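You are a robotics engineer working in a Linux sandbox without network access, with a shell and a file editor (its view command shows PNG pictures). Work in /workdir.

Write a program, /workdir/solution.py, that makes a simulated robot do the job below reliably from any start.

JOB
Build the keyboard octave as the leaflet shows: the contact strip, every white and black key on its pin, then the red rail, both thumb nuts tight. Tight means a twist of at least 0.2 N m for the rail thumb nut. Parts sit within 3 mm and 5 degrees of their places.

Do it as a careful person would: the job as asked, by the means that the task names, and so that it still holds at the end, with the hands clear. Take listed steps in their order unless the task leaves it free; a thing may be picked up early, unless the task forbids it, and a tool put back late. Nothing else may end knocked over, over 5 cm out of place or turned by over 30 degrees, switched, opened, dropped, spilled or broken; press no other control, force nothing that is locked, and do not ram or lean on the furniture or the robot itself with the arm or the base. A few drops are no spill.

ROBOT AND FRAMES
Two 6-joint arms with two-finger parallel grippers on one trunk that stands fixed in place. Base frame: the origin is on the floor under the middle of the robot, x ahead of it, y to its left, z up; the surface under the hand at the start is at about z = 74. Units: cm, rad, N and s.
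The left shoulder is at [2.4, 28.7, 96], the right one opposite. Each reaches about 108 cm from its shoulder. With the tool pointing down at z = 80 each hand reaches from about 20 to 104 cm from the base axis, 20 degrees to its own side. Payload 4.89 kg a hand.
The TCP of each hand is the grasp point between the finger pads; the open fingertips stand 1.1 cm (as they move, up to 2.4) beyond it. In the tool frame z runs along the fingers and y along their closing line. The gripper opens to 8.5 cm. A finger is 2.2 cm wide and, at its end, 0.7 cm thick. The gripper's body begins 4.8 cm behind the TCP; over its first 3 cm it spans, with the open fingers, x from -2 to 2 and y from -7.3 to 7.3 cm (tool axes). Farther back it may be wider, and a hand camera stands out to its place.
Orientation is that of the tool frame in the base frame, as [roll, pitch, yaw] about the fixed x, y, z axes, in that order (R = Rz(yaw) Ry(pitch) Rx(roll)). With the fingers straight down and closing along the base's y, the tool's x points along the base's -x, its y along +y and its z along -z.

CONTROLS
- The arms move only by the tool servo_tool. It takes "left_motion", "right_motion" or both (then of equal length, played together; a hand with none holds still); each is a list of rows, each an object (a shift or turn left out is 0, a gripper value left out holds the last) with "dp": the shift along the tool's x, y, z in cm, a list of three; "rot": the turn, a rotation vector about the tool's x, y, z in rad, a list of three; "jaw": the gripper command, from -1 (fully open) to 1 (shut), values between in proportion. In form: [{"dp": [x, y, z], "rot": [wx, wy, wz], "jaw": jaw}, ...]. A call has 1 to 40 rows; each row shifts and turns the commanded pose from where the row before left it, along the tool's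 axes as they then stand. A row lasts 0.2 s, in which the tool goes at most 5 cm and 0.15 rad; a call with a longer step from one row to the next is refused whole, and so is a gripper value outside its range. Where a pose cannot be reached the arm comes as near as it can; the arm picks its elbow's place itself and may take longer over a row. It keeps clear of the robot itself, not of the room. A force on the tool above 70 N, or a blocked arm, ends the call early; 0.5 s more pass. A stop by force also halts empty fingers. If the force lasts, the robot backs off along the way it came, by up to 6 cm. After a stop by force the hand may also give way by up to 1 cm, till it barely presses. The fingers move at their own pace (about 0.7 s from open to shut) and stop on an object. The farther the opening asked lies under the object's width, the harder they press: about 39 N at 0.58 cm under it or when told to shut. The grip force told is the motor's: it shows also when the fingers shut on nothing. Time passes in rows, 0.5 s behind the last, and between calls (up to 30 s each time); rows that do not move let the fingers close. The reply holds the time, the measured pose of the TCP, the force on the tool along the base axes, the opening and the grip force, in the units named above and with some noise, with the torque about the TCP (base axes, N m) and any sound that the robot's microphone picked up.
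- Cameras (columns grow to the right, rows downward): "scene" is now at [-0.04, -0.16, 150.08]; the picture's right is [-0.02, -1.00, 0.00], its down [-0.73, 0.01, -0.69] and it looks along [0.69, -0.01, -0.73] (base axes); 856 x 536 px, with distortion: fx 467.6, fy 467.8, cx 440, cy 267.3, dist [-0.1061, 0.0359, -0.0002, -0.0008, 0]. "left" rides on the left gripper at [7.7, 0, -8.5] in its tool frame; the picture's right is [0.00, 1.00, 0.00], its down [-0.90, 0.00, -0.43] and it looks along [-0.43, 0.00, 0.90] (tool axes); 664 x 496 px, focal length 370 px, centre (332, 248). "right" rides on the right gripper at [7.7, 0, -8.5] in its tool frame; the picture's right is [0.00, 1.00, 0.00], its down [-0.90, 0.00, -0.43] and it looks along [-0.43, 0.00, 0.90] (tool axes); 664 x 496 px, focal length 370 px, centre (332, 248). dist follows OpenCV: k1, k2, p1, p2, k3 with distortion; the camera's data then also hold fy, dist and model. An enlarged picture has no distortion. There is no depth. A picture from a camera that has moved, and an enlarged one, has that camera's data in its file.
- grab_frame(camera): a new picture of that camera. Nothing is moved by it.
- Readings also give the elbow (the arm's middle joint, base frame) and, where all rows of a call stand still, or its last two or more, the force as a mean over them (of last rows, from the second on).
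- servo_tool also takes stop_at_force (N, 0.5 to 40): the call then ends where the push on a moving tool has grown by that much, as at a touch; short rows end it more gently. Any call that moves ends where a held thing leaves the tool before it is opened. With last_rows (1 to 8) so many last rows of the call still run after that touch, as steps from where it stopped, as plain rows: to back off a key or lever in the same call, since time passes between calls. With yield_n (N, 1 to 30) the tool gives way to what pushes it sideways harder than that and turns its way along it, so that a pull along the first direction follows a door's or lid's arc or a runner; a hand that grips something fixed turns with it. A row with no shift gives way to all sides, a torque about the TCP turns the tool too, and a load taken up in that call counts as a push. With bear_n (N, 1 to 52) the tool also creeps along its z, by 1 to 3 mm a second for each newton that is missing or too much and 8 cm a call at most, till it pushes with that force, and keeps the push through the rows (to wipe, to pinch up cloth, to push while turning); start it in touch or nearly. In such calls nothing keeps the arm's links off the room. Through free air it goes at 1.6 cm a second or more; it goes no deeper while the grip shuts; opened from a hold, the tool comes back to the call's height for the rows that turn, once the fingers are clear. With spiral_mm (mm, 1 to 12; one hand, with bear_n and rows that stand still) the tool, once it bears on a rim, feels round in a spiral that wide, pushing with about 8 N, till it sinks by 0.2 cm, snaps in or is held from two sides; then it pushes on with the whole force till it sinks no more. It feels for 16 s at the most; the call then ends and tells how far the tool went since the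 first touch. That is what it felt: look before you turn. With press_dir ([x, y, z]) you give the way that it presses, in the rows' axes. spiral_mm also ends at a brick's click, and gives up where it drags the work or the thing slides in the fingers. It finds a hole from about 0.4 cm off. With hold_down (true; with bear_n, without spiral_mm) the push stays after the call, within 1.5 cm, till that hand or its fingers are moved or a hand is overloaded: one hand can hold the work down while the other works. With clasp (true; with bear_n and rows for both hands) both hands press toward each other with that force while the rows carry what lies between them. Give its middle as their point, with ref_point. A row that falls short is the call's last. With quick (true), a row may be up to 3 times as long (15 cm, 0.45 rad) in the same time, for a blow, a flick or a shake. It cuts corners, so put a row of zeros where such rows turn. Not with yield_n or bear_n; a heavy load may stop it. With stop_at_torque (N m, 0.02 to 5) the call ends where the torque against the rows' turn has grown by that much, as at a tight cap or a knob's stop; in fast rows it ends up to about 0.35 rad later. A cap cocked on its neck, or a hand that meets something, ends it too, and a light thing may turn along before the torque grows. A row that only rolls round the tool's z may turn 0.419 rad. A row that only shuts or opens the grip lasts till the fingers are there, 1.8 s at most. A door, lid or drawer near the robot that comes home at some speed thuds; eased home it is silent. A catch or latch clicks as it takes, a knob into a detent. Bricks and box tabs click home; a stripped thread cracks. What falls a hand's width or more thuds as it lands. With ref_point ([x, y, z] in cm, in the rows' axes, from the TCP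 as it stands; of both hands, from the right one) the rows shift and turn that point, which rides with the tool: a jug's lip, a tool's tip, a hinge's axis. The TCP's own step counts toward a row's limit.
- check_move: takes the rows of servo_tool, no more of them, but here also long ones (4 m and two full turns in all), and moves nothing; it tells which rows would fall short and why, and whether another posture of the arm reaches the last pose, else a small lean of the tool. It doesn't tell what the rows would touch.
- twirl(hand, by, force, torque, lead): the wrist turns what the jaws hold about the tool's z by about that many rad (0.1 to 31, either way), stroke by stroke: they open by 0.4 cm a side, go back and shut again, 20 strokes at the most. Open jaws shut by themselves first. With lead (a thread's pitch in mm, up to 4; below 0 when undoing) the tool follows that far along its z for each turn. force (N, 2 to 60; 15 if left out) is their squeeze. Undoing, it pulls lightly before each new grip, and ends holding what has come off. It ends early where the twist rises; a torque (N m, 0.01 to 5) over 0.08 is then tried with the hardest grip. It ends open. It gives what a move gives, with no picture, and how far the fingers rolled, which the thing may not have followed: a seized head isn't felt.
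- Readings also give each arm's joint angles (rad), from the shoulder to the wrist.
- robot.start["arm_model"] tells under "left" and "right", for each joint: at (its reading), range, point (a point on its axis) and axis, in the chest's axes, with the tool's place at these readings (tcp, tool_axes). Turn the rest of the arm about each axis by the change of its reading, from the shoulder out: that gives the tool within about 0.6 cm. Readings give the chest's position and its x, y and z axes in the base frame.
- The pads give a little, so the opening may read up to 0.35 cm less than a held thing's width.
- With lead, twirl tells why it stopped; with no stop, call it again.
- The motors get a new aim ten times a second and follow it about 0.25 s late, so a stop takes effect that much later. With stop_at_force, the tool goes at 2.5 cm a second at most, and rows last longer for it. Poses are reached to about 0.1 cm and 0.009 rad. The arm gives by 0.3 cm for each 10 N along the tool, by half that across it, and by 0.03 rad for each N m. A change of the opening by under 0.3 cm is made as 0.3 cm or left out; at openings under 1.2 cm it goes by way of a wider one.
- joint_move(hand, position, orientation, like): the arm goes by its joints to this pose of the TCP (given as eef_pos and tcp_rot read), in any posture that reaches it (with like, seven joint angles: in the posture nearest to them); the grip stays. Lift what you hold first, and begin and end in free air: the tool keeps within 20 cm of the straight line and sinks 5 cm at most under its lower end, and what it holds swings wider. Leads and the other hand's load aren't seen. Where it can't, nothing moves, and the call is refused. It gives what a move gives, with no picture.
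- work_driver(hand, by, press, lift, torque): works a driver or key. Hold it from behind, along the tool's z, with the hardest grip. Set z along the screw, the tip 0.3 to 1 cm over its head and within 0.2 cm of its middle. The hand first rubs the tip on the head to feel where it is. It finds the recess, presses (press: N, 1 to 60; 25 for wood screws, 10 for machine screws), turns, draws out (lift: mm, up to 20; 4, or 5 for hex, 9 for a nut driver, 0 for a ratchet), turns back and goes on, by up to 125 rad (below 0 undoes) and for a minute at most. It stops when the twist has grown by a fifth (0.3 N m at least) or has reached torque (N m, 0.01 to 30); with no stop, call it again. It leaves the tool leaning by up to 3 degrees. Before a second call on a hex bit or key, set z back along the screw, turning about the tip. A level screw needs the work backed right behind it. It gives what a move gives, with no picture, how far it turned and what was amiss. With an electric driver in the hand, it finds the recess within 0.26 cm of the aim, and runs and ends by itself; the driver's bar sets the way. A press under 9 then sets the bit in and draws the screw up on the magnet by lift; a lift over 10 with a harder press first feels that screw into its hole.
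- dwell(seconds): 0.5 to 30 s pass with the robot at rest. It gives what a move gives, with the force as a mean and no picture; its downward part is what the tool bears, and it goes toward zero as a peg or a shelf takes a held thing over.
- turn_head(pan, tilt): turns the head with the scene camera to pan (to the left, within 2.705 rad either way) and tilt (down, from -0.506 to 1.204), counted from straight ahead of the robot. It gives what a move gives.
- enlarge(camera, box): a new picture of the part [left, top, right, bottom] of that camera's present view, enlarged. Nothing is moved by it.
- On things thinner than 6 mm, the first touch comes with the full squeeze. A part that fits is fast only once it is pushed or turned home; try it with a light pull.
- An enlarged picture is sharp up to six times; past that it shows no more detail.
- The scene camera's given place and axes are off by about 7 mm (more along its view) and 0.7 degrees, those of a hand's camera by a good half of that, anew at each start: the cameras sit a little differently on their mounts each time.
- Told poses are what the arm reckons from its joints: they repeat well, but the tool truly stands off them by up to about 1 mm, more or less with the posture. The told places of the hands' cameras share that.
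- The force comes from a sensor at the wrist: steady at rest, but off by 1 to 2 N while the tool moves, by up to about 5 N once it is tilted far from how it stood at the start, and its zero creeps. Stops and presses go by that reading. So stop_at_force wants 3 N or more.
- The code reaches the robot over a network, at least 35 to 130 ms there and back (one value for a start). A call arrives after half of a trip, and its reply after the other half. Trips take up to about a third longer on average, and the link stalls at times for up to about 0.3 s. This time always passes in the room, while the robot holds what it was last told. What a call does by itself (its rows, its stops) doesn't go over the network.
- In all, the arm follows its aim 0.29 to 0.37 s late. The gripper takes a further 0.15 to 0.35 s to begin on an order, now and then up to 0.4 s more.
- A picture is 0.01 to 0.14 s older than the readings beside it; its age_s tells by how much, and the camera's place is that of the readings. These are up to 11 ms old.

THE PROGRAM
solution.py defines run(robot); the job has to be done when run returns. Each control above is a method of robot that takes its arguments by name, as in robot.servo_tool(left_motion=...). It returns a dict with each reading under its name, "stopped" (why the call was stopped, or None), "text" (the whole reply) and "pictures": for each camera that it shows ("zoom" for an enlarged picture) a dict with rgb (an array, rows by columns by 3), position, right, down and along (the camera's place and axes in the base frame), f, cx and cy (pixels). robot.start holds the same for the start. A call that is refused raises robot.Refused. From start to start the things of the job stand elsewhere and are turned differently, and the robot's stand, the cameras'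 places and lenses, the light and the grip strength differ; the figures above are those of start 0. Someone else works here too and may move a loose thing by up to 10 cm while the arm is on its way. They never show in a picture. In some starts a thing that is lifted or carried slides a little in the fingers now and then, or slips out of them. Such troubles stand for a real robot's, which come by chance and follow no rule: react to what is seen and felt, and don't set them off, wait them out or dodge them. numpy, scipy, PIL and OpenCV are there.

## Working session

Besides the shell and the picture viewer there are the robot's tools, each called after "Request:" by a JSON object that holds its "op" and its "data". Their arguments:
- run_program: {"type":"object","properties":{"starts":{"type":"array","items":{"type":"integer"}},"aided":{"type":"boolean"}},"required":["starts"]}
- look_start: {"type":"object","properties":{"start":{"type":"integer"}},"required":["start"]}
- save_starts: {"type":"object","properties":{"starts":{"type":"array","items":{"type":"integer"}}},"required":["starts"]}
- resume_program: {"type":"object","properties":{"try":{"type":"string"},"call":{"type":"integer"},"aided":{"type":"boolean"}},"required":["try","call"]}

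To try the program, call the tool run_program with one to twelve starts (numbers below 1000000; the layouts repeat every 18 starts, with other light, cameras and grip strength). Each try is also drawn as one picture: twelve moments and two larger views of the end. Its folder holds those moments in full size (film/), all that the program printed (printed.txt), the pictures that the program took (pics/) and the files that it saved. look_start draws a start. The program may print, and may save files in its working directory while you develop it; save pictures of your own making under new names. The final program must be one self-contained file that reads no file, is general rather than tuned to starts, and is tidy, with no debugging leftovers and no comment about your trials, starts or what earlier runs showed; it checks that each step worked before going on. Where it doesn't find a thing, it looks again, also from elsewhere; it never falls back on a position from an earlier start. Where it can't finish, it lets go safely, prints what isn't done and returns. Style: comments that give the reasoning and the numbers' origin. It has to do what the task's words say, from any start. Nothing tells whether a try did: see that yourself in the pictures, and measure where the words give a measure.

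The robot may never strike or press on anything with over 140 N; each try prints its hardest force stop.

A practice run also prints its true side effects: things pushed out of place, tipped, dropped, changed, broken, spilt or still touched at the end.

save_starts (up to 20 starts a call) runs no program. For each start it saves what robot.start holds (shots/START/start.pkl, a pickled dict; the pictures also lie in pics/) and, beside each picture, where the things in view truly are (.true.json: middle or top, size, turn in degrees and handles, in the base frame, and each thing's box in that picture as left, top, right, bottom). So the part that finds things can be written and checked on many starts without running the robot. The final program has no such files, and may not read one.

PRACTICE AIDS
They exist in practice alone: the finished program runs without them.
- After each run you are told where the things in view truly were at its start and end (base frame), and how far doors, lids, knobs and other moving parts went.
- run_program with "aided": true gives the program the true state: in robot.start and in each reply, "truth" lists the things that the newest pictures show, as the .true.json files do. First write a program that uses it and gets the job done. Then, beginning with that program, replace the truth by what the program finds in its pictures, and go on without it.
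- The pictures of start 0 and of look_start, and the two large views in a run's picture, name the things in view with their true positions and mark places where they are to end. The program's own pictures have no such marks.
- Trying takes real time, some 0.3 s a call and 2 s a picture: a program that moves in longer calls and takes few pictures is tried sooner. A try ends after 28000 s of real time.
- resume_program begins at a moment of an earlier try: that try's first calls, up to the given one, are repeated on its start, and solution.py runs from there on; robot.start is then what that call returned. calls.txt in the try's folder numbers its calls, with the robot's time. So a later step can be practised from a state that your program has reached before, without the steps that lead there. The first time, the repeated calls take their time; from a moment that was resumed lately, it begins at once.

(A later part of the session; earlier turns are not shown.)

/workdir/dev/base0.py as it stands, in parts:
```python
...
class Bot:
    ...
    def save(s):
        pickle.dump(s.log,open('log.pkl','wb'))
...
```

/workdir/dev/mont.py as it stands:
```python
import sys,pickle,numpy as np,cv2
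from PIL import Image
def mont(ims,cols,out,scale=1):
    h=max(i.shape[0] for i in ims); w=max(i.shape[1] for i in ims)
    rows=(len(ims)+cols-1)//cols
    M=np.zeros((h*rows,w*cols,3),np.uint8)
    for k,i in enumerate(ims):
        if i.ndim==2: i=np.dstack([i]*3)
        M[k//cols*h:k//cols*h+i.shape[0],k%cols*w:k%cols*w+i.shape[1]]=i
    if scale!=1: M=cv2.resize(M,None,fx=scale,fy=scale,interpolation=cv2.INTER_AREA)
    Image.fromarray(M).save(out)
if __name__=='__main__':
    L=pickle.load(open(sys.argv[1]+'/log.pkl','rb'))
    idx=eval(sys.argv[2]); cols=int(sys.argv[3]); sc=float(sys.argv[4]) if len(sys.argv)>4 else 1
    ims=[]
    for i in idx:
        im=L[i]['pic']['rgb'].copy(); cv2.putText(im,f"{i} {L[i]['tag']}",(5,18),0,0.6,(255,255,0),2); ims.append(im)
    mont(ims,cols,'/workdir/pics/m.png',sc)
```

```bash
cd /workdir; cat > dev/mtools.py <<'E'
import numpy as np,pickle,cv2
from PIL import Image
from scipy.spatial.transform import Rotation as Rot
from scipy.optimize import least_squares
def rigid(p=(0,0,0),w=(0,0,0)):
    T=np.eye(4);T[:3,:3]=Rot.from_rotvec(w).as_matrix();T[:3,3]=p;return T
def ap(T,P): return np.asarray(P)@T[:3,:3].T+T[:3,3]
inv=np.linalg.inv
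class View:
    def __init__(s,pic):
        s.rgb=pic['rgb']; T=np.eye(4)
        T[:3,:3]=Rot.from_matrix(np.array([pic['right'],pic['down'],pic['along']]).T).as_matrix();T[:3,3]=pic['position']
        s.told=T;s.T=T;s.f=pic['f'];s.c=np.array([pic['cx'],pic['cy']])-0.5*HALF
        s.img=cv2.GaussianBlur(np.log(s.rgb.astype(np.float32)+25),(0,0),0.7)
    def proj(s,P,T=None):
        q=ap(inv(s.T if T is None else T),P);return q[...,:2]/q[...,2:]*s.f+s.c
HALF=1
class Shape:
    def __init__(s): s.lines=[];s.rings=[];s.rods=[];s.solids=[]
    def box(s,x0,x1,y0,y1,z0,z1,edges=True):
        s.solids.append(np.array([[1,0,0,x1],[-1,0,0,-x0],[0,1,0,y1],[0,-1,0,-y0],[0,0,1,z1],[0,0,-1,-z0]]+[[0,0,1,z1]]*4,float))
        if edges: s.prism([(x0,y0),(x1,y0),(x1,y1),(x0,y1)],z0,z1,edges)
    def prism(s,poly,z0,z1,edges=True):
        for a,b in zip(poly,poly[1:]+poly[:1]):
            s.lines+=[[(*a,z1),(*b,z1)]]
            if edges!='top': s.lines+=[[(*a,z0),(*b,z0)],[(*a,z0),(*a,z1)]]
    def cyl(s,x,y,z0,z1,r,top=True):
        s.rods.append((x,y,z0,z1,r))
        if top: s.rings.append((x,y,z1,r))
        a=np.arange(8)*np.pi/4
        s.solids.append(np.array([[np.cos(t),np.sin(t),0,r*.92+x*np.cos(t)+y*np.sin(t)] for t in a]+[[0,0,1,z1],[0,0,-1,-z0]]))
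    def samples(s,eye,counts=None):
        segs=[np.array(l,float) for l in s.lines]
        for x,y,z0,z1,r in s.rods:
            d=eye[:2]-[x,y];a=np.arctan2(d[1],d[0]);b=np.arccos(min(1,r/np.linalg.norm(d)))
            for t in (a+b,a-b): segs.append(np.array([[x+r*np.cos(t),y+r*np.sin(t),z] for z in (z0,z1)]))
        if counts is None: counts=[int(np.clip(np.linalg.norm(b-a)/0.3,3,30)) for a,b in segs]
        P=[];T=[]
        for (a,b),n in zip(segs,counts):
            t=(np.arange(n)+.8)/(n+.6);P.append(a+t[:,None]*(b-a));T.append(np.tile((b-a)/np.linalg.norm(b-a),(n,1)))
        for x,y,z,r in s.rings:
            t=np.arange(16)*np.pi/8;P.append(np.c_[x+r*np.cos(t),y+r*np.sin(t),0*t+z]);T.append(np.c_[-np.sin(t),np.cos(t),0*t])
        return np.vstack(P),np.vstack(T),counts
def hidden(P,eye,solids):
    S=np.array(solids);n=S[...,:3];d=S[...,3]-0.015
    num=d[None]-np.einsum('mfk,nk->nmf',n,P);den=np.einsum('mfk,nk->nmf',n,eye-P)
    den=np.where(abs(den)<1e-9,1e-9,den);t=num/den
    t0=np.where(den<0,t,0).max(2);t1=np.where(den>0,t,1).min(2)
    return (t1>t0).any(1)
def search(v,uv,nrm,reach):
    s=np.arange(-reach-1,reach+1.1,0.5);tg=np.c_[-nrm[:,1],nrm[:,0]]
    prof=0
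    for k in (-1.5,0,1.5):
        g=(uv[:,None]+s[None,:,None]*nrm[:,None]+k*tg[:,None]).astype(np.float32)
        prof=prof+cv2.remap(v.img,g[...,0],g[...,1],cv2.INTER_LINEAR,borderMode=cv2.BORDER_REPLICATE)/3
    g=np.linalg.norm(prof[:,2:]-prof[:,:-2],axis=2);s=s[1:-1]
    pk=(g[:,1:-1]>=g[:,:-2])&(g[:,1:-1]>g[:,2:])&(g[:,1:-1]>0.035)
    sc=pk*np.minimum(g[:,1:-1],0.25)*np.exp(-.5*(s[1:-1]/(reach*.6))**2)
    j=sc.argmax(1)+1;i=np.arange(len(j));a,b,c=g[i,j-1],g[i,j],g[i,j+1]
    return s[j]+0.25*(a-c)/np.minimum(a-2*b+c,-1e-6),sc.max(1)>0
def fit(items,x0,prior,reaches=(10,6,4,3,2,2),out=None,cols=3):
    """items: list of (view, fn(x)->(shape,Tobj,Tcam), mask)"""
    names=list(x0);x=np.array([x0[k] for k in names],float);xp=x.copy();sg=np.array([prior.get(k,1.) for k in names])
    for reach in reaches:
        data=[]
        for v,fn,mask in items:
            sh,To,Tc=fn(dict(zip(names,x)));eye=ap(inv(To),Tc[:3,3]);P,T,cn=sh.samples(eye)
            uv=v.proj(ap(To,P),Tc);t=v.proj(ap(To,P+.01*T),Tc)-uv;t/=np.linalg.norm(t,axis=1)[:,None];n=np.c_[t[:,1],-t[:,0]]
            ok=~hidden(P,eye,sh.solids)&(uv>4).all(1)&(uv<np.array(v.rgb.shape[1::-1])-5).all(1)
            if mask is not None: ok[ok]&=~mask[uv[ok,1].astype(int),uv[ok,0].astype(int)]
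            vis=ok.copy()
            off,f=search(v,uv,n,reach);ok&=f
            data.append((cn,ok,(uv+off[:,None]*n)[ok],n[ok],vis))
        def res(x):
            r=[];d=dict(zip(names,x))
            for (v,fn,_),(cn,ok,tg,n,_) in zip(items,data):
                sh,To,Tc=fn(d);P=sh.samples(ap(inv(To),Tc[:3,3]),cn)[0][ok]
                r.append(((v.proj(ap(To,P),Tc)-tg)*n).sum(1))
            return np.concatenate(r)
        for it in range(1):
            r=res(x);J=np.array([(res(x+np.eye(len(x))[k]*1e-4)-r)/1e-4 for k in range(len(x))]).T;dx=0*x
            for k in range(6):
                w=1/(1+((r+J@dx)/(reach*.25))**2)
                H=(J.T*w)@J+np.diag(1/sg**2);dx=-np.linalg.solve(H,(J.T*w)@r+(x-xp)/sg**2)
            x=x+dx
        print(reach,len(r),'med',np.median(abs(r+J@dx)).round(3))
    sd=np.sqrt(np.diag(inv(H)))
    print({k:(round(float(a),3),round(float(b),3)) for k,a,b in zip(names,x,sd)})
    ims=[]
    for (v,fn,_),(cn,ok,tg,n,vis) in zip(items,data):
        sh,To,Tc=fn(dict(zip(names,x)));P=sh.samples(ap(inv(To),Tc[:3,3]),cn)[0];uv=v.proj(ap(To,P),Tc)
        im=cv2.resize((255*(v.rgb/255.)**.7).astype(np.uint8),None,fx=1.5,fy=1.5,interpolation=cv2.INTER_CUBIC)
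        for u,o in zip(uv[vis],ok[vis]): cv2.circle(im,tuple((((u+.5)*1.5-.5)*16).astype(int)),16,(0,255,0) if o else (255,0,0),-1,cv2.LINE_AA,4)
        ims.append(im)
    from mont import mont
    mont(ims[:out] if out else ims,cols,'/workdir/pics/m.png')
    return dict(zip(names,x))
def finger_mask(v):
    m=np.zeros(v.rgb.shape[:2],np.uint8)
    for sg in (-1,1):
        poly=np.array([(205,298),(205,370),(150,496),(-400,900),(-400,420),(0,420),(50,415),(60,390),(100,385),(160,298)],float)
        poly[:,0]=332+sg*(poly[:,0]-332)
        poly=(poly-[332,248])/369.6*v.f+v.c
        cv2.fillPoly(m,[poly.astype(np.int32)],1)
    return m>0
E
cat > dev/meas1.py <<'E'
import sys;sys.path.insert(0,'/workdir/dev')
from mtools import *
L=pickle.load(open('/workdir/runs/004_start2/log.pkl','rb'))
def chassis(d):
    s=Shape()
    s.box(-8,d['pl_x1'],-d['pl_y'],d['pl_y'],0,d['pl_z'],'top')
    s.box(d['bb_x0'],d['bb_x1'],-d['bb_y'],d['bb_y'],d['pl_z'],d['bb_z'])
    s.box(d['rb_x0'],d['rb_x1'],-d['rb_y'],d['rb_y'],d['pl_z'],d['rb_z'])
    for k in range(-3,4): s.box(d['g_x0'],d['g_x1'],k*d['pitch']-d['g_y'],k*d['pitch']+d['g_y'],d['pl_z'],d['g_z'])
    for k in (6,5,4,3,2,0,-1,-2,-3,-4,-5,-6): s.cyl(d['pin_x'],k*d['pitch']/2,d['bb_z'],d['bb_z']+1.0,d['pin_r'],False)
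    for k in (-1,1):
        s.cyl(d['po_x'],k*d['po_y'],d['pl_z'],d['po_z'],d['po_r'])
        s.cyl(d['po_x'],k*d['po_y'],d['po_z'],d['po_z']+1.4,d['st_r'],False)
        s.cyl(d['sp_x'],k*d['sp_y'],d['pl_z'],d['pl_z']+.9,d['sp_r'],False)
    return s
x0=dict(x=81,y=3.9,z=75.05,yaw=0,cx=0,cy=0,cz=0,ca=0,cb=0,cc=0,pl_x1=8,pl_y=11.4,pl_z=.3,bb_x0=5.3,bb_x1=7.6,bb_y=8.25,bb_z=1.4,rb_x0=-2.25,rb_x1=-1.5,rb_y=8.25,rb_z=1.4,
 g_x0=-6.5,g_x1=-5.5,g_y=.8,g_z=2.3,pitch=2.35,pin_x=6.5,pin_r=.17,po_x=6.5,po_y=10,po_z=3.3,po_r=.7,st_r=.3,sp_x=1.7,sp_y=8.85,sp_r=.17)
items=[]
for i in (3,5,7,9,2,4,6,8,10,11):
    v=View(L[i]['pic'])
    items.append((v,lambda d,v=v:(chassis(d),rigid((d['x'],d['y'],d['z']),(0,0,d['yaw'])),v.told@rigid((d['cx'],d['cy'],d['cz']),(d['ca'],d['cb'],d['cc']))),finger_mask(v)))
pr={k:.05 for k in x0};pr.update(x=1,y=1,z=.001,yaw=.02,cx=.4,cy=.4,cz=.4,ca=.01,cb=.01,cc=.01,pl_z=.005)
pr1={k:(1e-4 if k not in ('x','y','yaw','cx','cy','cz','ca','cb','cc') else pr[k]) for k in x0}
x=fit(items,x0,pr1,(14,10,8))
x=fit(items,x,pr,(10,8,6,5,4,3,3,2,2),out=4,cols=2)
pickle.dump(x,open('/workdir/dev/ch.pkl','wb'))
E
time python3 dev/meas1.py
```

```text
14 6727 med 1.477
10 6675 med 1.339
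8 6661 med 1.274
{'x': (81.07, 0.002), 'y': (4.195, 0.005), 'z': (75.05, 0.0), 'yaw': (-0.076, 0.002), 'cx': (0.856, 0.022), 'cy': (-0.368, 0.01), 'cz': (0.132, 0.003), 'ca': (-0.021, 0.0), 'cb': (-0.034, 0.001), 'cc': (0.07, 0.001), 'pl_x1': (8.0, 0.0), 'pl_y': (11.4, 0.0), 'pl_z': (0.3, 0.0), 'bb_x0': (5.3, 0.0), 'bb_x1': (7.6, 0.0), 'bb_y': (8.25, 0.0), 'bb_z': (1.4, 0.0), 'rb_x0': (-2.25, 0.0), 'rb_x1': (-1.5, 0.0), 'rb_y': (8.25, 0.0), 'rb_z': (1.4, 0.0), 'g_x0': (-6.5, 0.0), 'g_x1': (-5.5, 0.0), 'g_y': (0.8, 0.0), 'g_z': (2.3, 0.0), 'pitch': (2.35, 0.0), 'pin_x': (6.5, 0.0), 'pin_r': (0.17, 0.0), 'po_x': (6.5, 0.0), 'po_y': (10.0, 0.0), 'po_z': (3.3, 0.0), 'po_r': (0.7, 0.0), 'st_r': (0.3, 0.0), 'sp_x': (1.7, 0.0), 'sp_y': (8.85, 0.0), 'sp_r': (0.17, 0.0)}
10 6661 med 0.719
8 6823 med 0.663
6 6985 med 0.628
5 6985 med 0.604
4 6976 med 0.586
3 6934 med 0.553
3 6926 med 0.552
2 6803 med 0.523
2 6804 med 0.514
{'x': (81.065, 0.013), 'y': (4.198, 0.007), 'z': (75.05, 0.001), 'yaw': (-0.073, 0.002), 'cx': (0.89, 0.029), 'cy': (-0.105, 0.014), 'cz': (0.188, 0.031), 'ca': (-0.01, 0.001), 'cb': (-0.035, 0.001), 'cc': (0.065, 0.002), 'pl_x1': (7.964, 0.02), 'pl_y': (11.451, 0.014), 'pl_z': (0.304, 0.005), 'bb_x0': (5.26, 0.016), 'bb_x1': (7.725, 0.019), 'bb_y': (8.274, 0.011), 'bb_z': (1.309, 0.01), 'rb_x0': (-2.217, 0.008), 'rb_x1': (-1.451, 0.009), 'rb_y': (8.276, 0.012), 'rb_z': (1.317, 0.011), 'g_x0': (-6.38, 0.006), 'g_x1': (-5.463, 0.006), 'g_y': (0.781, 0.003), 'g_z': (2.704, 0.01), 'pitch': (2.351, 0.003), 'pin_x': (6.445, 0.017), 'pin_r': (0.082, 0.003), 'po_x': (6.436, 0.018), 'po_y': (9.985, 0.013), 'po_z': (3.198, 0.013), 'po_r': (0.683, 0.004), 'st_r': (0.272, 0.006), 'sp_x': (1.713, 0.015), 'sp_y': (8.795, 0.014), 'sp_r': (0.146, 0.006)}
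real	0m27.135s
user	0m27.946s
sys	0m0.407s
```

View /workdir/pics/m.png

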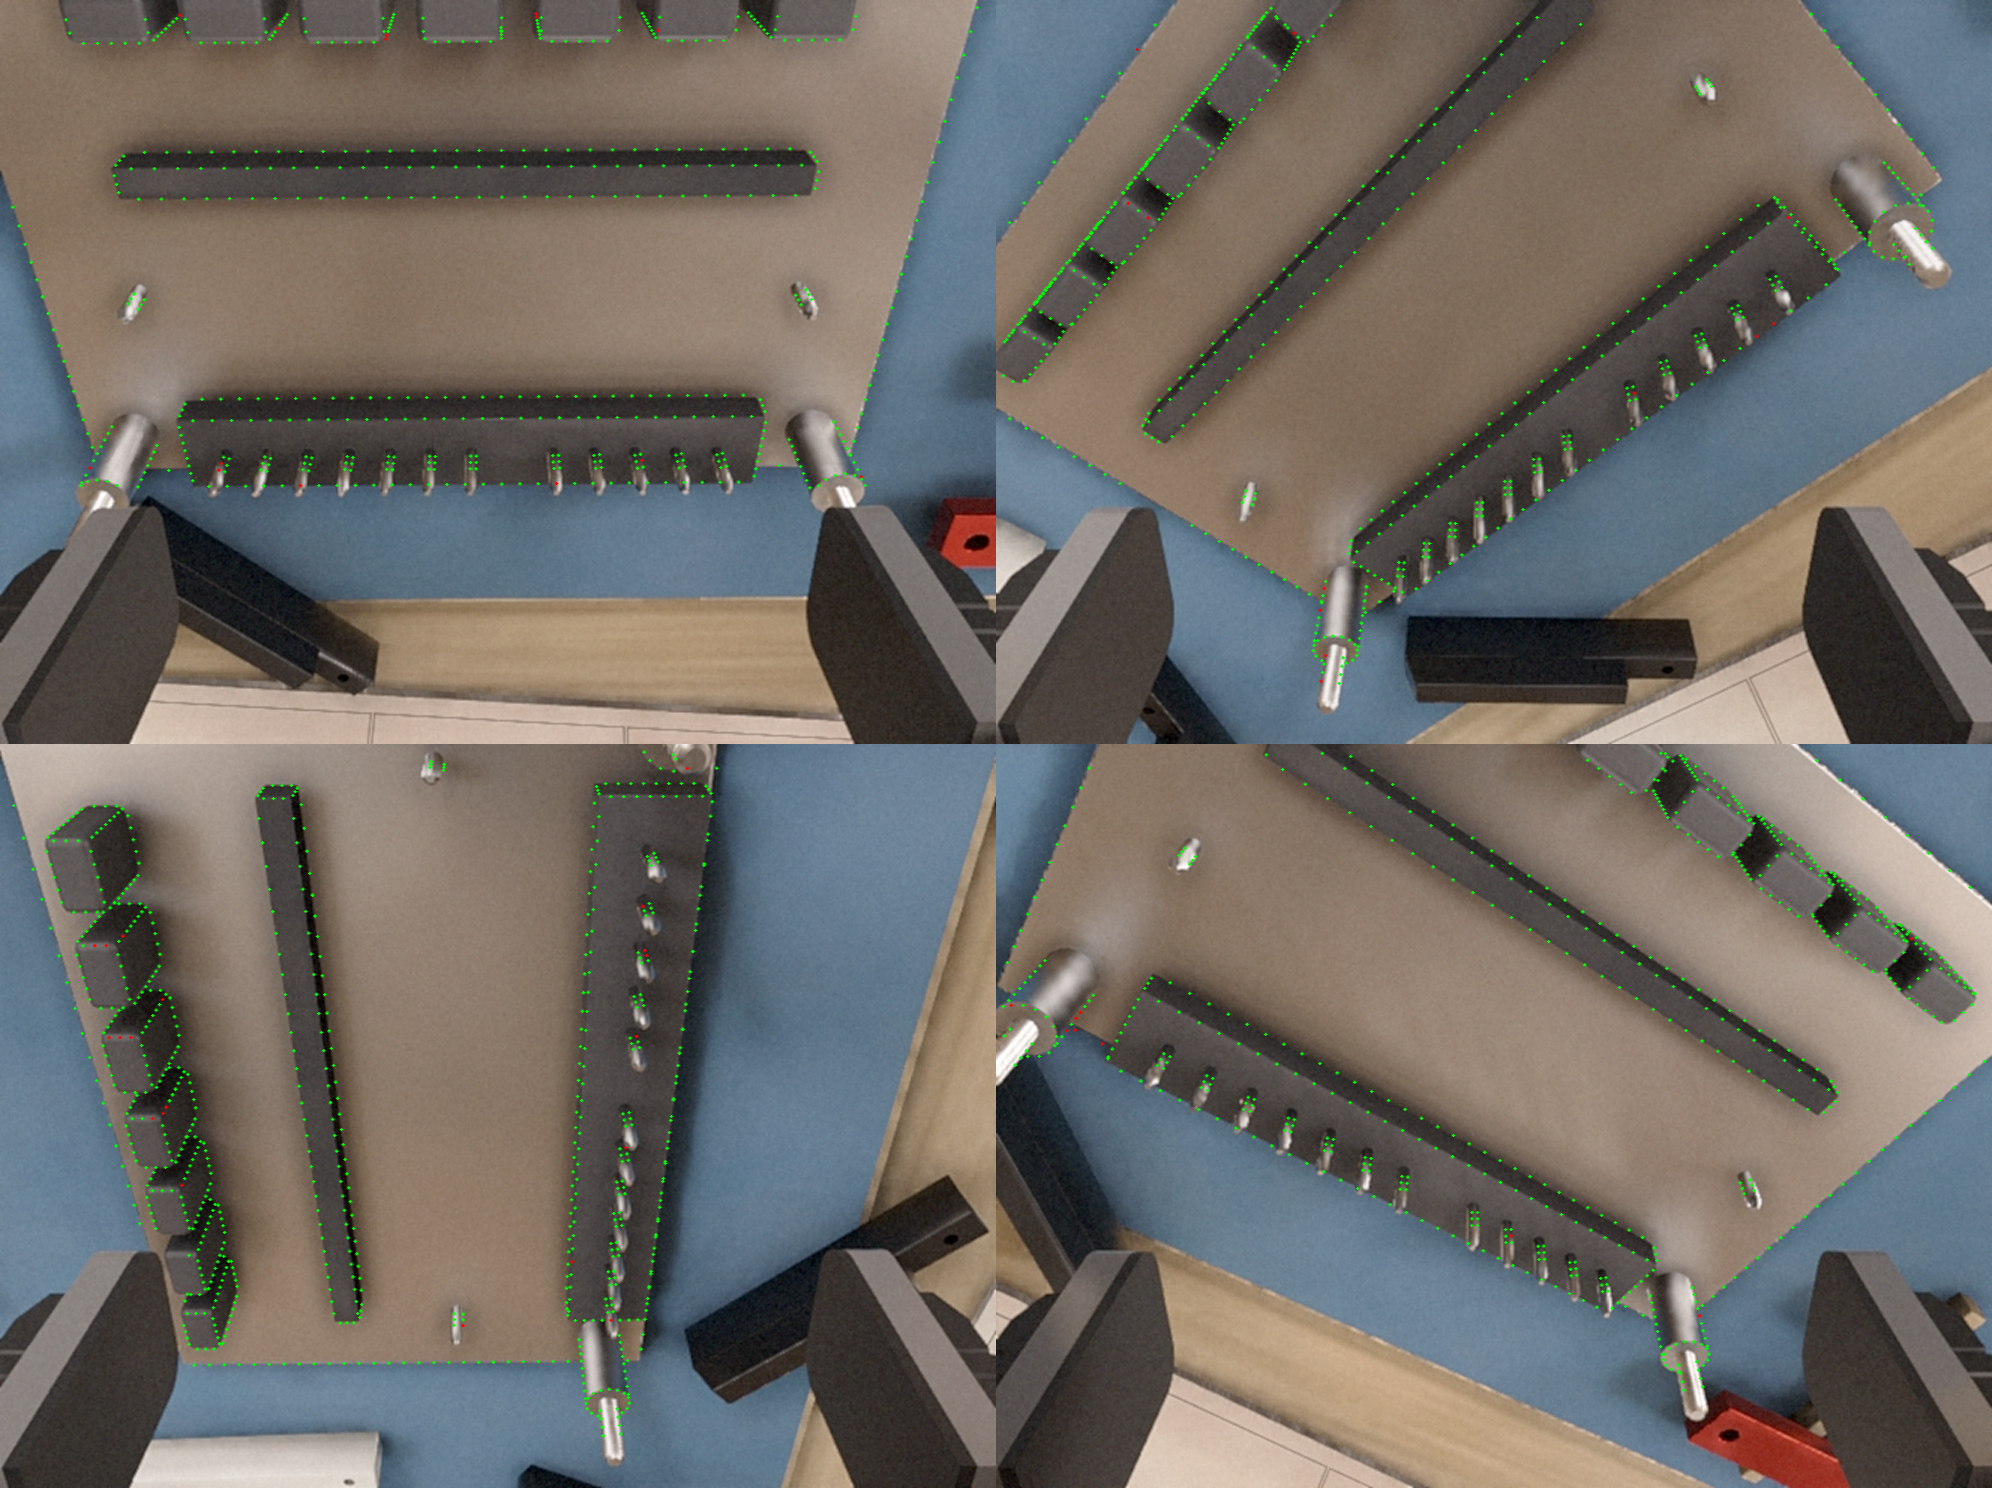

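```bash
cd /workdir; cat > dev/meas2.py <<'E'
import sys;sys.path.insert(0,'/workdir/dev')
from mtools import *
L=pickle.load(open('/workdir/runs/004_start2/log.pkl','rb'))
def chassis(d):
    s=Shape()
    s.box(-d['pl_x'],d['pl_x'],-d['pl_y'],d['pl_y'],0,.3,'top')
    s.box(d['bb_x0'],d['bb_x1'],-d['bb_y'],d['bb_y'],.3,d['bb_z'])
    s.box(d['rb_x0'],d['rb_x1'],-d['rb_y'],d['rb_y'],.3,d['rb_z'])
    for k in range(-3,4): s.box(d['g_x0'],d['g_x1'],k*2.35-d['g_y'],k*2.35+d['g_y'],.3,d['g_z'])
    for k in (6,5,4,3,2,0,-1,-2,-3,-4,-5,-6): s.cyl(d['pin_x'],k*2.35/2,d['bb_z']+.4,d['bb_z']+1.2,d['pin_r'],False)
    for k in (-1,1):
        s.cyl(d['po_x'],k*d['po_y'],.3,d['po_z'],d['po_r'])
        s.cyl(d['po_x'],k*d['po_y'],d['po_z']+.3,d['po_z']+2.1,d['st_r'],False)
        s.cyl(d['sp_x'],k*d['sp_y'],.5,1.4,d['sp_r'],False)
    return s
x0=dict(pl_x=8,pl_y=11.45,bb_x0=5.3,bb_x1=7.7,bb_y=8.27,bb_z=1.3,rb_x0=-2.22,rb_x1=-1.45,rb_y=8.27,rb_z=1.3,
 g_x0=-6.4,g_x1=-5.46,g_y=.78,g_z=2.7,pin_x=6.45,pin_r=.18,po_x=6.45,po_y=10,po_z=3.2,po_r=.7,st_r=.3,sp_x=1.7,sp_y=8.8,sp_r=.18)
X=pickle.load(open('/workdir/dev/ch.pkl','rb'))
To=rigid((X['x'],X['y'],X['z']),(0,0,X['yaw']));C=rigid((X['cx'],X['cy'],X['cz']),(X['ca'],X['cb'],X['cc']))
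items=[];pr={k:.05 for k in x0}
for i in (3,5,7,9,2,4,6,11):
    v=View(L[i]['pic'])
    for k in 'xyzabc': x0[f'{k}{i}']=0;pr[f'{k}{i}']=1 if k in 'xyz' else .05
    items.append((v,lambda d,v=v,i=i:(chassis(d),To,v.told@C@rigid([d[f'{k}{i}'] for k in 'xyz'],[d[f'{k}{i}'] for k in 'abc'])),finger_mask(v)))
x=fit(items,x0,pr,(5,4,3,3,2,2,2),out=4,cols=2)
# tips
def tri(obs):
    A=[];b=[]
    for k,(u,w) in obs.items():
        v,fn,_=items[k];_,T0,Tc=fn(x);T=inv(T0)@Tc
        d=T[:3,:3]@np.r_[(np.array([u,w])/1.5-v.c)/v.f,1];d/=np.linalg.norm(d);M=np.eye(3)-np.outer(d,d);A.append(M);b.append(M@T[:3,3])
    return np.linalg.lstsq(np.vstack(A),np.concatenate(b),rcond=None)[0].round(2)
print('post tip',tri({1:(1327-996,712),2:(614,1463-744),3:(1697-996,1417-744)}))
print('post tip',tri({1:(1327-996,712),2:(614,1463-744)}))
print('pin tip',tri({0:(215,494),1:(1398-996,601),}))
print('strip pin tip',tri({0:(126,322),1:(1245-996,520),2:(456,1343-744)}))
E
time python3 dev/meas2.py
```

```text
5 5461 med 0.383
4 5358 med 0.372
3 5340 med 0.361
3 5339 med 0.358
2 5415 med 0.34
2 5403 med 0.339
2 5399 med 0.337
{'pl_x': (7.98, 0.007), 'pl_y': (11.429, 0.007), 'bb_x0': (5.269, 0.006), 'bb_x1': (7.756, 0.008), 'bb_y': (8.268, 0.006), 'bb_z': (1.256, 0.008), 'rb_x0': (-2.216, 0.006), 'rb_x1': (-1.444, 0.006), 'rb_y': (8.258, 0.008), 'rb_z': (1.278, 0.011), 'g_x0': (-6.389, 0.007), 'g_x1': (-5.454, 0.007), 'g_y': (0.769, 0.003), 'g_z': (2.714, 0.012), 'pin_x': (6.402, 0.008), 'pin_r': (0.123, 0.003), 'po_x': (6.448, 0.008), 'po_y': (9.972, 0.006), 'po_z': (3.154, 0.013), 'po_r': (0.683, 0.003), 'st_r': (0.307, 0.005), 'sp_x': (1.689, 0.011), 'sp_y': (8.793, 0.013), 'sp_r': (0.16, 0.007), 'x3': (0.241, 0.024), 'y3': (0.038, 0.035), 'z3': (0.041, 0.015), 'a3': (0.003, 0.001), 'b3':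 (-0.007, 0.001), 'c3': (-0.002, 0.0), 'x5': (0.169, 0.031), 'y5': (-0.021, 0.032), 'z5': (0.041, 0.016), 'a5': (0.001, 0.001), 'b5': (-0.007, 0.001), 'c5': (-0.003, 0.001), 'x7': (0.155, 0.034), 'y7': (0.108, 0.03), 'z7': (0.003, 0.018), 'a7': (0.004, 0.001), 'b7': (-0.006, 0.001), 'c7': (-0.001, 0.001), 'x9': (0.081, 0.03), 'y9': (-0.025, 0.033), 'z9': (0.04, 0.015), 'a9': (-0.001, 0.001), 'b9': (-0.002, 0.001), 'c9': (-0.003, 0.001), 'x2': (0.005, 0.029), 'y2': (0.075, 0.039), 'z2': (0.039, 0.016), 'a2': (0.004, 0.002), 'b2': (-0.001, 0.001), 'c2': (-0.001, 0.001), 'x4': (0.102, 0.034), 'y4': (0.087, 0.045), 'z4': (0.014, 0.018), 'a4': (0.003, 0.002), 'b4': (-0.006, 0.001), 'c4': (-0.004, 0.001), 'x6': (0.166, 0.046), 'y6': (0.152, 0.039), 'z6': (-0.047, 0.021), 'a6': (0.006, 0.001), 'b6': (-0.004, 0.002), 'c6': (-0.0, 0.001), 'x11': (-0.509, 0.041), 'y11': (-0.127, 0.043), 'z11': (0.026, 0.018), 'a11': (-0.008, 0.002), 'b11': (0.019, 0.002), 'c11': (0.008, 0.0)}
post tip [ 1.56  1.43 13.07]
post tip [ 6.4  -9.8   5.44]
pin tip [ 6.32 -6.87  3.2 ]
strip pin tip [ 1.69 -8.62  1.86]
real	0m18.655s
user	0m19.364s
sys	0m0.216s
```

```bash
cd /workdir; cat > dev/meas3.py <<'E'
import sys;sys.path.insert(0,'/workdir/dev')
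from mtools import *
L=pickle.load(open('/workdir/runs/005_start2/log.pkl','rb'))
def white(d,l,r):
    s=Shape();w=d['w'];t=d['t'];xs=d['xs'];yl=t if l else w;yr=-t if r else -w
    poly=[(-7.5,-w)]+([(xs,-w),(xs,yr)] if r else [])+[(7.5,yr),(7.5,yl)]+([(xs,yl),(xs,w)] if l else [])+[(-7.5,w)]
    s.prism(poly,0,d['h']);s.box(-7.5,xs,-w,w,0,d['h'],False);s.box(xs-1,7.5,yr,yl,0,d['h'],False)
    s.rings.append((d['hx'],0,d['h'],d['hr']))
    return s
def black(d):
    s=Shape();w=d['w'];prof=[(-5.05,0),(5.05,0),(5.05,d['h1']),(d['xs'],d['h1']),(d['xs'],d['h2']),(d['xn'],d['h2']),(-5.05,d['h0'])]
    for a,b in zip(prof,prof[1:]+prof[:1]):
        for y in (-w,w): s.lines.append([(a[0],y,a[1]),(b[0],y,b[1])])
        s.lines.append([(a[0],-w,a[1]),(a[0],w,a[1])])
    s.box(-5.05,5.05,-w,w,0,d['h1'],False);s.box(d['xn'],d['xs'],-w,w,0,d['h2'],False)
    s.rings.append((d['hx'],0,d['h1'],d['hr']))
    return s
def strip(d):
    s=Shape();s.box(-d['w'],d['w'],-9.5,9.5,0,d['h']);s.box(-d['w2'],d['w2'],-d['l2'],d['l2'],d['h'],d['h2'])
    for k in(-1,1): s.rings.append((0,k*d['hy'],d['h'],d['hr']))
    return s
def rail(d):
    s=Shape();s.box(-d['w'],d['w'],-11,11,0,d['h'])
    for k in(-1,1): s.rings.append((0,k*d['hy'],d['h'],d['hr']))
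    return s
def go(mk,x0,objs,out=None,cols=2):
    pr={k:.1 for k in x0};items=[]
    for n,(idx,p,w,args) in enumerate(objs):
        for k in 'xyzabc': x0[f'{k}_{n}']=0;pr[f'{k}_{n}']=1 if k in 'xyz' else .03
        for i in idx:
            v=View(L[i]['pic'])
            items.append((v,lambda d,v=v,n=n,p=p,w=w,args=args:(mk(d,*args),rigid(p)@rigid([d[f'{k}_{n}'] for k in 'xyz'],[d[f'{k}_{n}'] for k in 'abc'])@w,v.told),finger_mask(v)))
    pr1={k:(1e-4 if '_' not in k else v) for k,v in pr.items()}
    x=fit(items,x0,pr1,(30,20,14,10,8))
    x=fit(items,x,pr,(8,6,4,3,3,2,2),out,cols)
    import shutil;shutil.copy('/workdir/pics/m.png',f'/workdir/pics/m_{mk.__name__}.png')
yaw=lambda a:rigid(w=(0,0,np.radians(a+90)))
go(white,dict(w=1.1,t=.55,xs=-2.5,h=1.8,hx=6.5,hr=.2),[((4,),(72,37.5,75.05),yaw(-87),(0,1)),((4,),(72,32,75.05),yaw(-92),(1,1)),((4,),(72,26.5,75.05),yaw(-88),(1,0))])
go(black,dict(w=.55,h1=1.8,h2=2.9,h0=1.9,xs=2.85,xn=-4.3,hx=4.05,hr=.2),[((6,),(86.9,-27.6,75.05),yaw(-32),()),((7,),(90.3,-38.6,74.55),rigid(w=(0,0,np.radians(-24-90)))@rigid(w=(0,0,np.radians(0)))@rigid(w=(np.pi/2,0,0))@rigid((0,0,-1.45)),())][:1])
go(strip,dict(w=1,h=.3,w2=.95,l2=8.1,h2=.4,hy=8.8,hr=.25),[((0,1,2),(85,29.5,76.1),np.eye(4),())])
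go(rail,dict(w=1.1,h=.9,hy=10,hr=.35),[((0,1,2),(91,29.5,76.1),np.eye(4),())])
from mont import mont
ims=[np.array(Image.open(f'/workdir/pics/m_{n}.png'))[:744,a:a+996] for n,a in (('white',0),('black',0),('strip',996),('rail',0))]
mont(ims,2,'/workdir/pics/m.png',.8)
E
time python3 dev/meas3.py | grep -v med | cut -c1-520
```

```text
{'w': (1.1, 0.0), 't': (0.55, 0.0), 'xs': (-2.5, 0.0), 'h': (1.8, 0.0), 'hx': (6.5, 0.0), 'hr': (0.2, 0.0), 'x_0': (-0.484, 0.019), 'y_0': (-0.207, 0.013), 'z_0': (0.344, 0.061), 'a_0': (0.008, 0.004), 'b_0': (0.014, 0.007), 'c_0': (0.006, 0.001), 'x_1': (-0.534, 0.022), 'y_1': (-0.129, 0.007), 'z_1': (0.608, 0.07), 'a_1': (-0.024, 0.004), 'b_1': (0.044, 0.008), 'c_1': (0.003, 0.001), 'x_2': (-0.985, 0.025), 'y_2': (0.337, 0.015), 'z_2': (2.219, 0.077), 'a_2': (-0.188, 0.004), 'b_2': (0.166, 0.007), 'c_2': (-0.01, 
{'w': (1.094, 0.012), 't': (0.553, 0.006), 'xs': (-2.501, 0.09), 'h': (1.791, 0.083), 'hx': (6.513, 0.019), 'hr': (0.184, 0.007), 'x_0': (-0.513, 0.107), 'y_0': (-0.228, 0.056), 'z_0': (0.447, 0.257), 'a_0': (0.006, 0.008), 'b_0': (0.025, 0.013), 'c_0': (0.008, 0.003), 'x_1': (-0.556, 0.11), 'y_1': (-0.125, 0.009), 'z_1': (0.679, 0.252), 'a_1': (-0.022, 0.005), 'b_1': (0.053, 0.012), 'c_1': (0.003, 0.001), 'x_2': (-0.888, 0.112), 'y_2': (0.283, 0.056), 'z_2': (1.969, 0.265), 'a_2': (-0.202, 0.006), 'b_2': (0.165, 0
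{'w': (0.55, 0.0), 'h1': (1.8, 0.0), 'h2': (2.9, 0.0), 'h0': (1.9, 0.0), 'xs': (2.85, 0.0), 'xn': (-4.3, 0.0), 'hx': (4.05, 0.0), 'hr': (0.2, 0.0), 'x_0': (0.162, 0.012), 'y_0': (0.239, 0.006), 'z_0': (-0.607, 0.017), 'a_0': (0.119, 0.004), 'b_0': (-0.118, 0.003), 'c_0': (0.081, 0.002)}
{'w': (0.501, 0.004), 'h1': (1.79, 0.042), 'h2': (2.95, 0.06), 'h0': (1.848, 0.05), 'xs': (2.803, 0.027), 'xn': (-4.352, 0.025), 'hx': (4.156, 0.015), 'hr': (0.207, 0.006), 'x_0': (0.059, 0.03), 'y_0': (0.254, 0.008), 'z_0': (-0.548, 0.054), 'a_0': (0.1, 0.009), 'b_0': (-0.102, 0.011), 'c_0': (0.075, 0.006)}
{'w': (1.0, 0.0), 'h': (0.3, 0.0), 'w2': (0.95, 0.0), 'l2': (8.1, 0.0), 'h2': (0.4, 0.0), 'hy': (8.8, 0.0), 'hr': (0.25, 0.0), 'x_0': (-0.081, 0.004), 'y_0': (-0.061, 0.015), 'z_0': (-0.252, 0.008), 'a_0': (-0.013, 0.005), 'b_0': (-0.057, 0.005), 'c_0': (-0.002, 0.002)}
{'w': (1.012, 0.005), 'h': (0.381, 0.018), 'w2': (0.976, 0.005), 'l2': (8.059, 0.008), 'h2': (0.455, 0.02), 'hy': (8.816, 0.008), 'hr': (0.263, 0.005), 'x_0': (-0.076, 0.006), 'y_0': (-0.087, 0.015), 'z_0': (-0.348, 0.019), 'a_0': (-0.007, 0.005), 'b_0': (-0.019, 0.012), 'c_0': (0.0, 0.002)}
{'w': (1.1, 0.0), 'h': (0.9, 0.0), 'hy': (10.0, 0.0), 'hr': (0.35, 0.0), 'x_0': (0.257, 0.014), 'y_0': (-0.454, 0.034), 'z_0': (-0.881, 0.02), 'a_0': (0.026, 0.008), 'b_0': (-0.026, 0.004), 'c_0': (0.019, 0.005)}
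{'w': (1.091, 0.018), 'h': (0.884, 0.035), 'hy': (10.0, 0.1), 'hr': (0.35, 0.1), 'x_0': (0.235, 0.017), 'y_0': (-0.474, 0.038), 'z_0': (-0.834, 0.026), 'a_0': (0.031, 0.009), 'b_0': (-0.034, 0.023), 'c_0': (0.022, 0.005)}
real	0m14.002s
user	0m13.891s
sys	0m0.213s
```

View /workdir/pics/m.png

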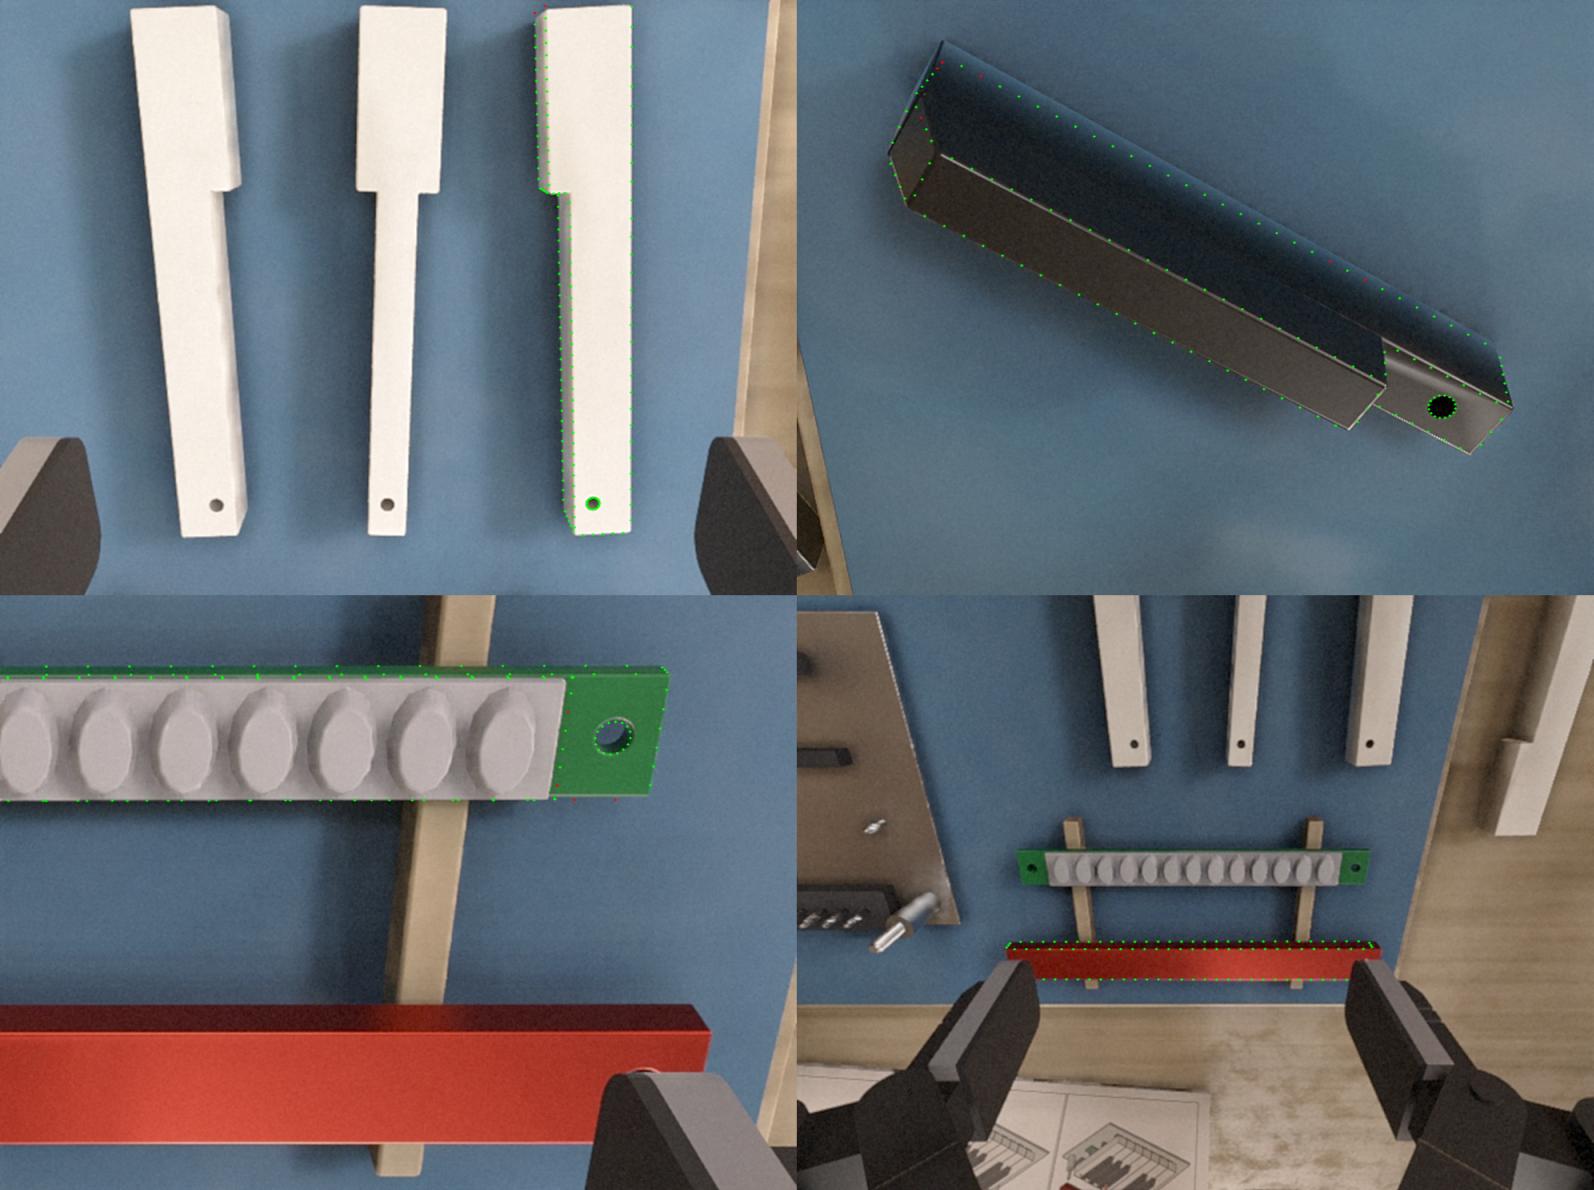

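```bash
cd /workdir; cat > dev/meas4.py <<'E'
import sys;sys.path.insert(0,'/workdir/dev')
src=open('/workdir/dev/meas3.py').read().split('def go(')[0]
exec(src)
L4=pickle.load(open('/workdir/runs/004_start2/log.pkl','rb'))
x0=dict(w=.55,h1=1.8,h2=2.9,h0=1.8,xs=2.8,xn=-4.3,hx=4.1,hr=.2)
pr={k:.1 for k in x0};pr['h2']=.02
objs=[(L[6],(86.9,-27.6,75.05),-32),(L4[5],(94.6,-3.4,75.05),-47),(L4[7],(94.6,-3.4,75.05),-47),(L[7],(86.9,-27.6,75.05),-32)]
items=[]
for n,(l,p,a) in enumerate(objs):
    v=View(l['pic'])
    for k in 'xyzc': x0[f'{k}_{n}']=0;pr[f'{k}_{n}']=.5 if k in 'xyz' else .03
    items.append((v,lambda d,v=v,n=n,p=p,a=a:(black(d),rigid(p)@rigid([d[f'{k}_{n}'] for k in 'xyz'],[0,0,d[f'c_{n}']+np.radians(a+90)]),v.told),finger_mask(v)))
pr1={k:(1e-4 if '_' not in k else v) for k,v in pr.items()}
x=fit(items,x0,pr1,(30,20,14,10,8))
x=fit(items,x,pr,(8,6,4,3,3,2,2),None,2)
# nut
v=View(L[9]['pic']);print(v.f)
def nut(d):
    s=Shape();s.rings+=[(0,0,1.3,d['r']),(0,0,1.3,d['hr'])];s.box(-.1,.1,-.1,.1,0,.1,False);return s
def bp(v,u,w,z):
    d=v.T[:3,:3]@np.r_[(np.array([u,w])-v.c)/v.f,1];return (v.T[:3,3]+d*(z-v.T[2,3])/d[2]).round(3)
print(bp(v,1565-1328,727-496,76.35)-bp(v,1846-1328,727-496,76.35),bp(v,1667-1328,732-496,76.35)-bp(v,1744-1328,732-496,76.35),bp(v,1557-1328,727-496,76.25)-bp(v,1854-1328,727-496,76.25))
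E
python3 dev/meas4.py | grep -v med | cut -c1-620; python3 -c "
from PIL import Image
im=Image.open('/workdir/pics/m.png');im.resize((im.width*2//3,im.height*2//3)).save('/workdir/pics/m.png')"
```

```text
{'w': (0.55, 0.0), 'h1': (1.8, 0.0), 'h2': (2.9, 0.0), 'h0': (1.8, 0.0), 'xs': (2.8, 0.0), 'xn': (-4.3, 0.0), 'hx': (4.1, 0.0), 'hr': (0.2, 0.0), 'x_0': (-0.081, 0.01), 'y_0': (0.102, 0.004), 'z_0': (-0.66, 0.016), 'c_0': (-0.009, 0.001), 'x_1': (0.157, 0.041), 'y_1': (-0.223, 0.036), 'z_1': (-0.611, 0.041), 'c_1': (0.004, 0.003), 'x_2': (0.045, 0.023), 'y_2': (-0.037, 0.036), 'z_2': (-0.496, 0.037), 'c_2': (-0.002, 0.002), 'x_3': (-0.392, 0.023), 'y_3': (0.368, 0.038), 'z_3': (-0.081, 0.056), 'c_3': (-0.0, 0.001)}
{'w': (0.491, 0.003), 'h1': (1.828, 0.013), 'h2': (2.874, 0.009), 'h0': (1.739, 0.044), 'xs': (2.603, 0.017), 'xn': (-4.588, 0.009), 'hx': (4.088, 0.014), 'hr': (0.193, 0.008), 'x_0': (-0.315, 0.014), 'y_0': (0.204, 0.006), 'z_0': (-0.162, 0.028), 'c_0': (-0.002, 0.001), 'x_1': (0.07, 0.042), 'y_1': (-0.123, 0.039), 'z_1': (-0.509, 0.045), 'c_1': (0.005, 0.003), 'x_2': (0.066, 0.026), 'y_2': (-0.054, 0.043), 'z_2': (-0.55, 0.045), 'c_2': (0.0, 0.003), 'x_3': (-0.361, 0.024), 'y_3': (0.356, 0.04), 'z_3': (0.054, 0.061), 'c_3': (0.004, 0.002)}
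1979.3
[-0.007 -2.465  0.   ] [-0.002 -0.677  0.   ] [-0.007 -2.624  0.   ]
```

View /workdir/pics/m.png

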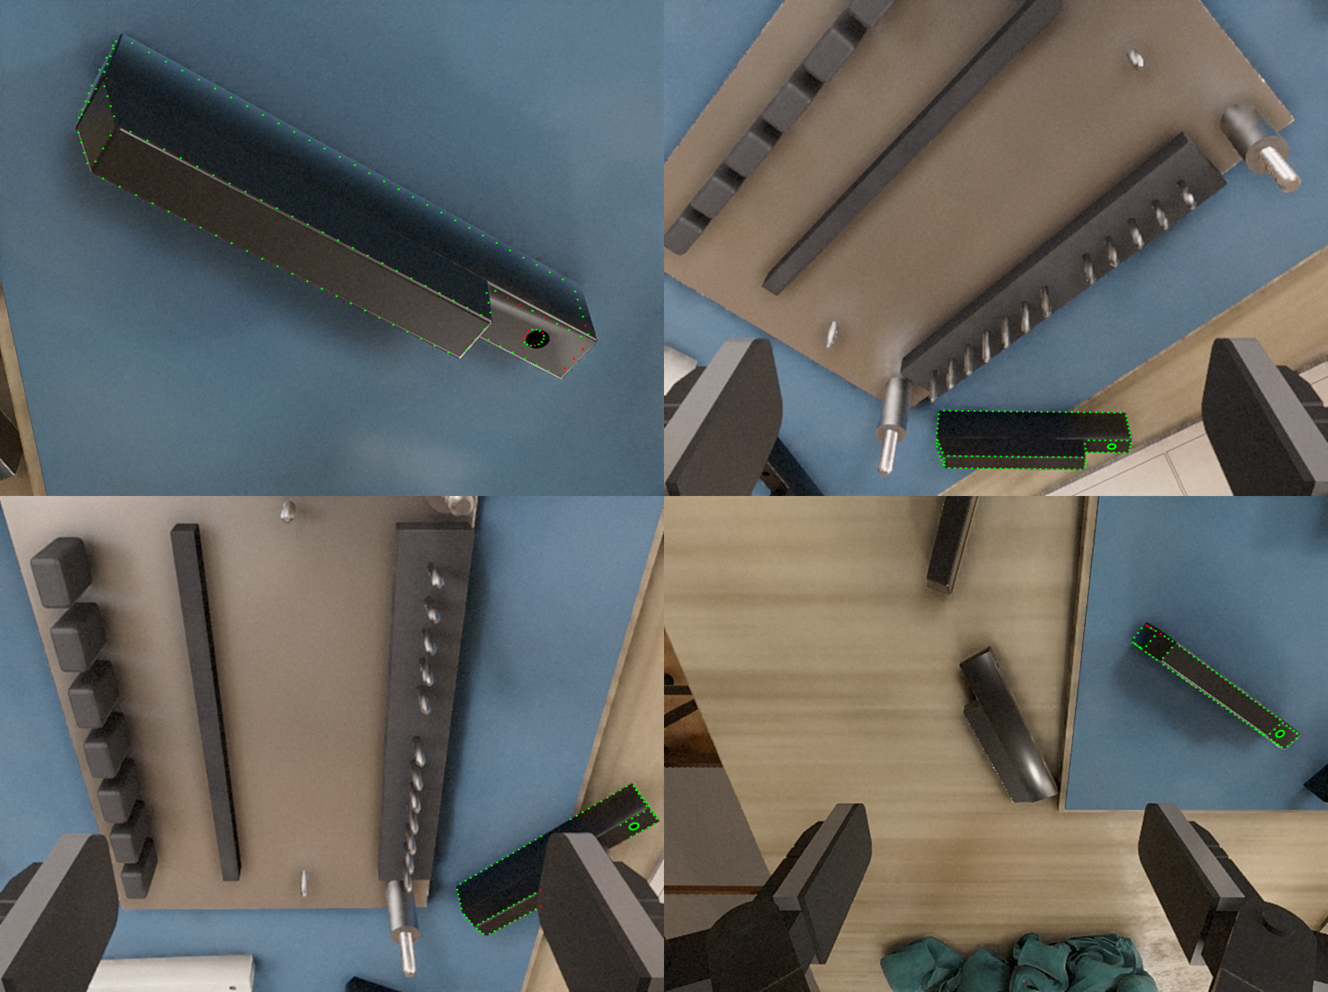

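```bash
cd /workdir; python3 -c "
import pickle,numpy as np,cv2
from PIL import Image
L=pickle.load(open('runs/005_start2/log.pkl','rb'))
a=L[6]['pic']['rgb']
g=(255*np.clip(a/130.,0,1)**.6).astype(np.uint8)
A=cv2.resize(g[20:200,60:220],None,fx=4,fy=4,interpolation=cv2.INTER_CUBIC);B=cv2.resize(g[220:400,450:610],None,fx=4,fy=4,interpolation=cv2.INTER_CUBIC)
Image.fromarray(np.hstack([A,B])).save('pics/m.png')"
```

```text
(no output)
```

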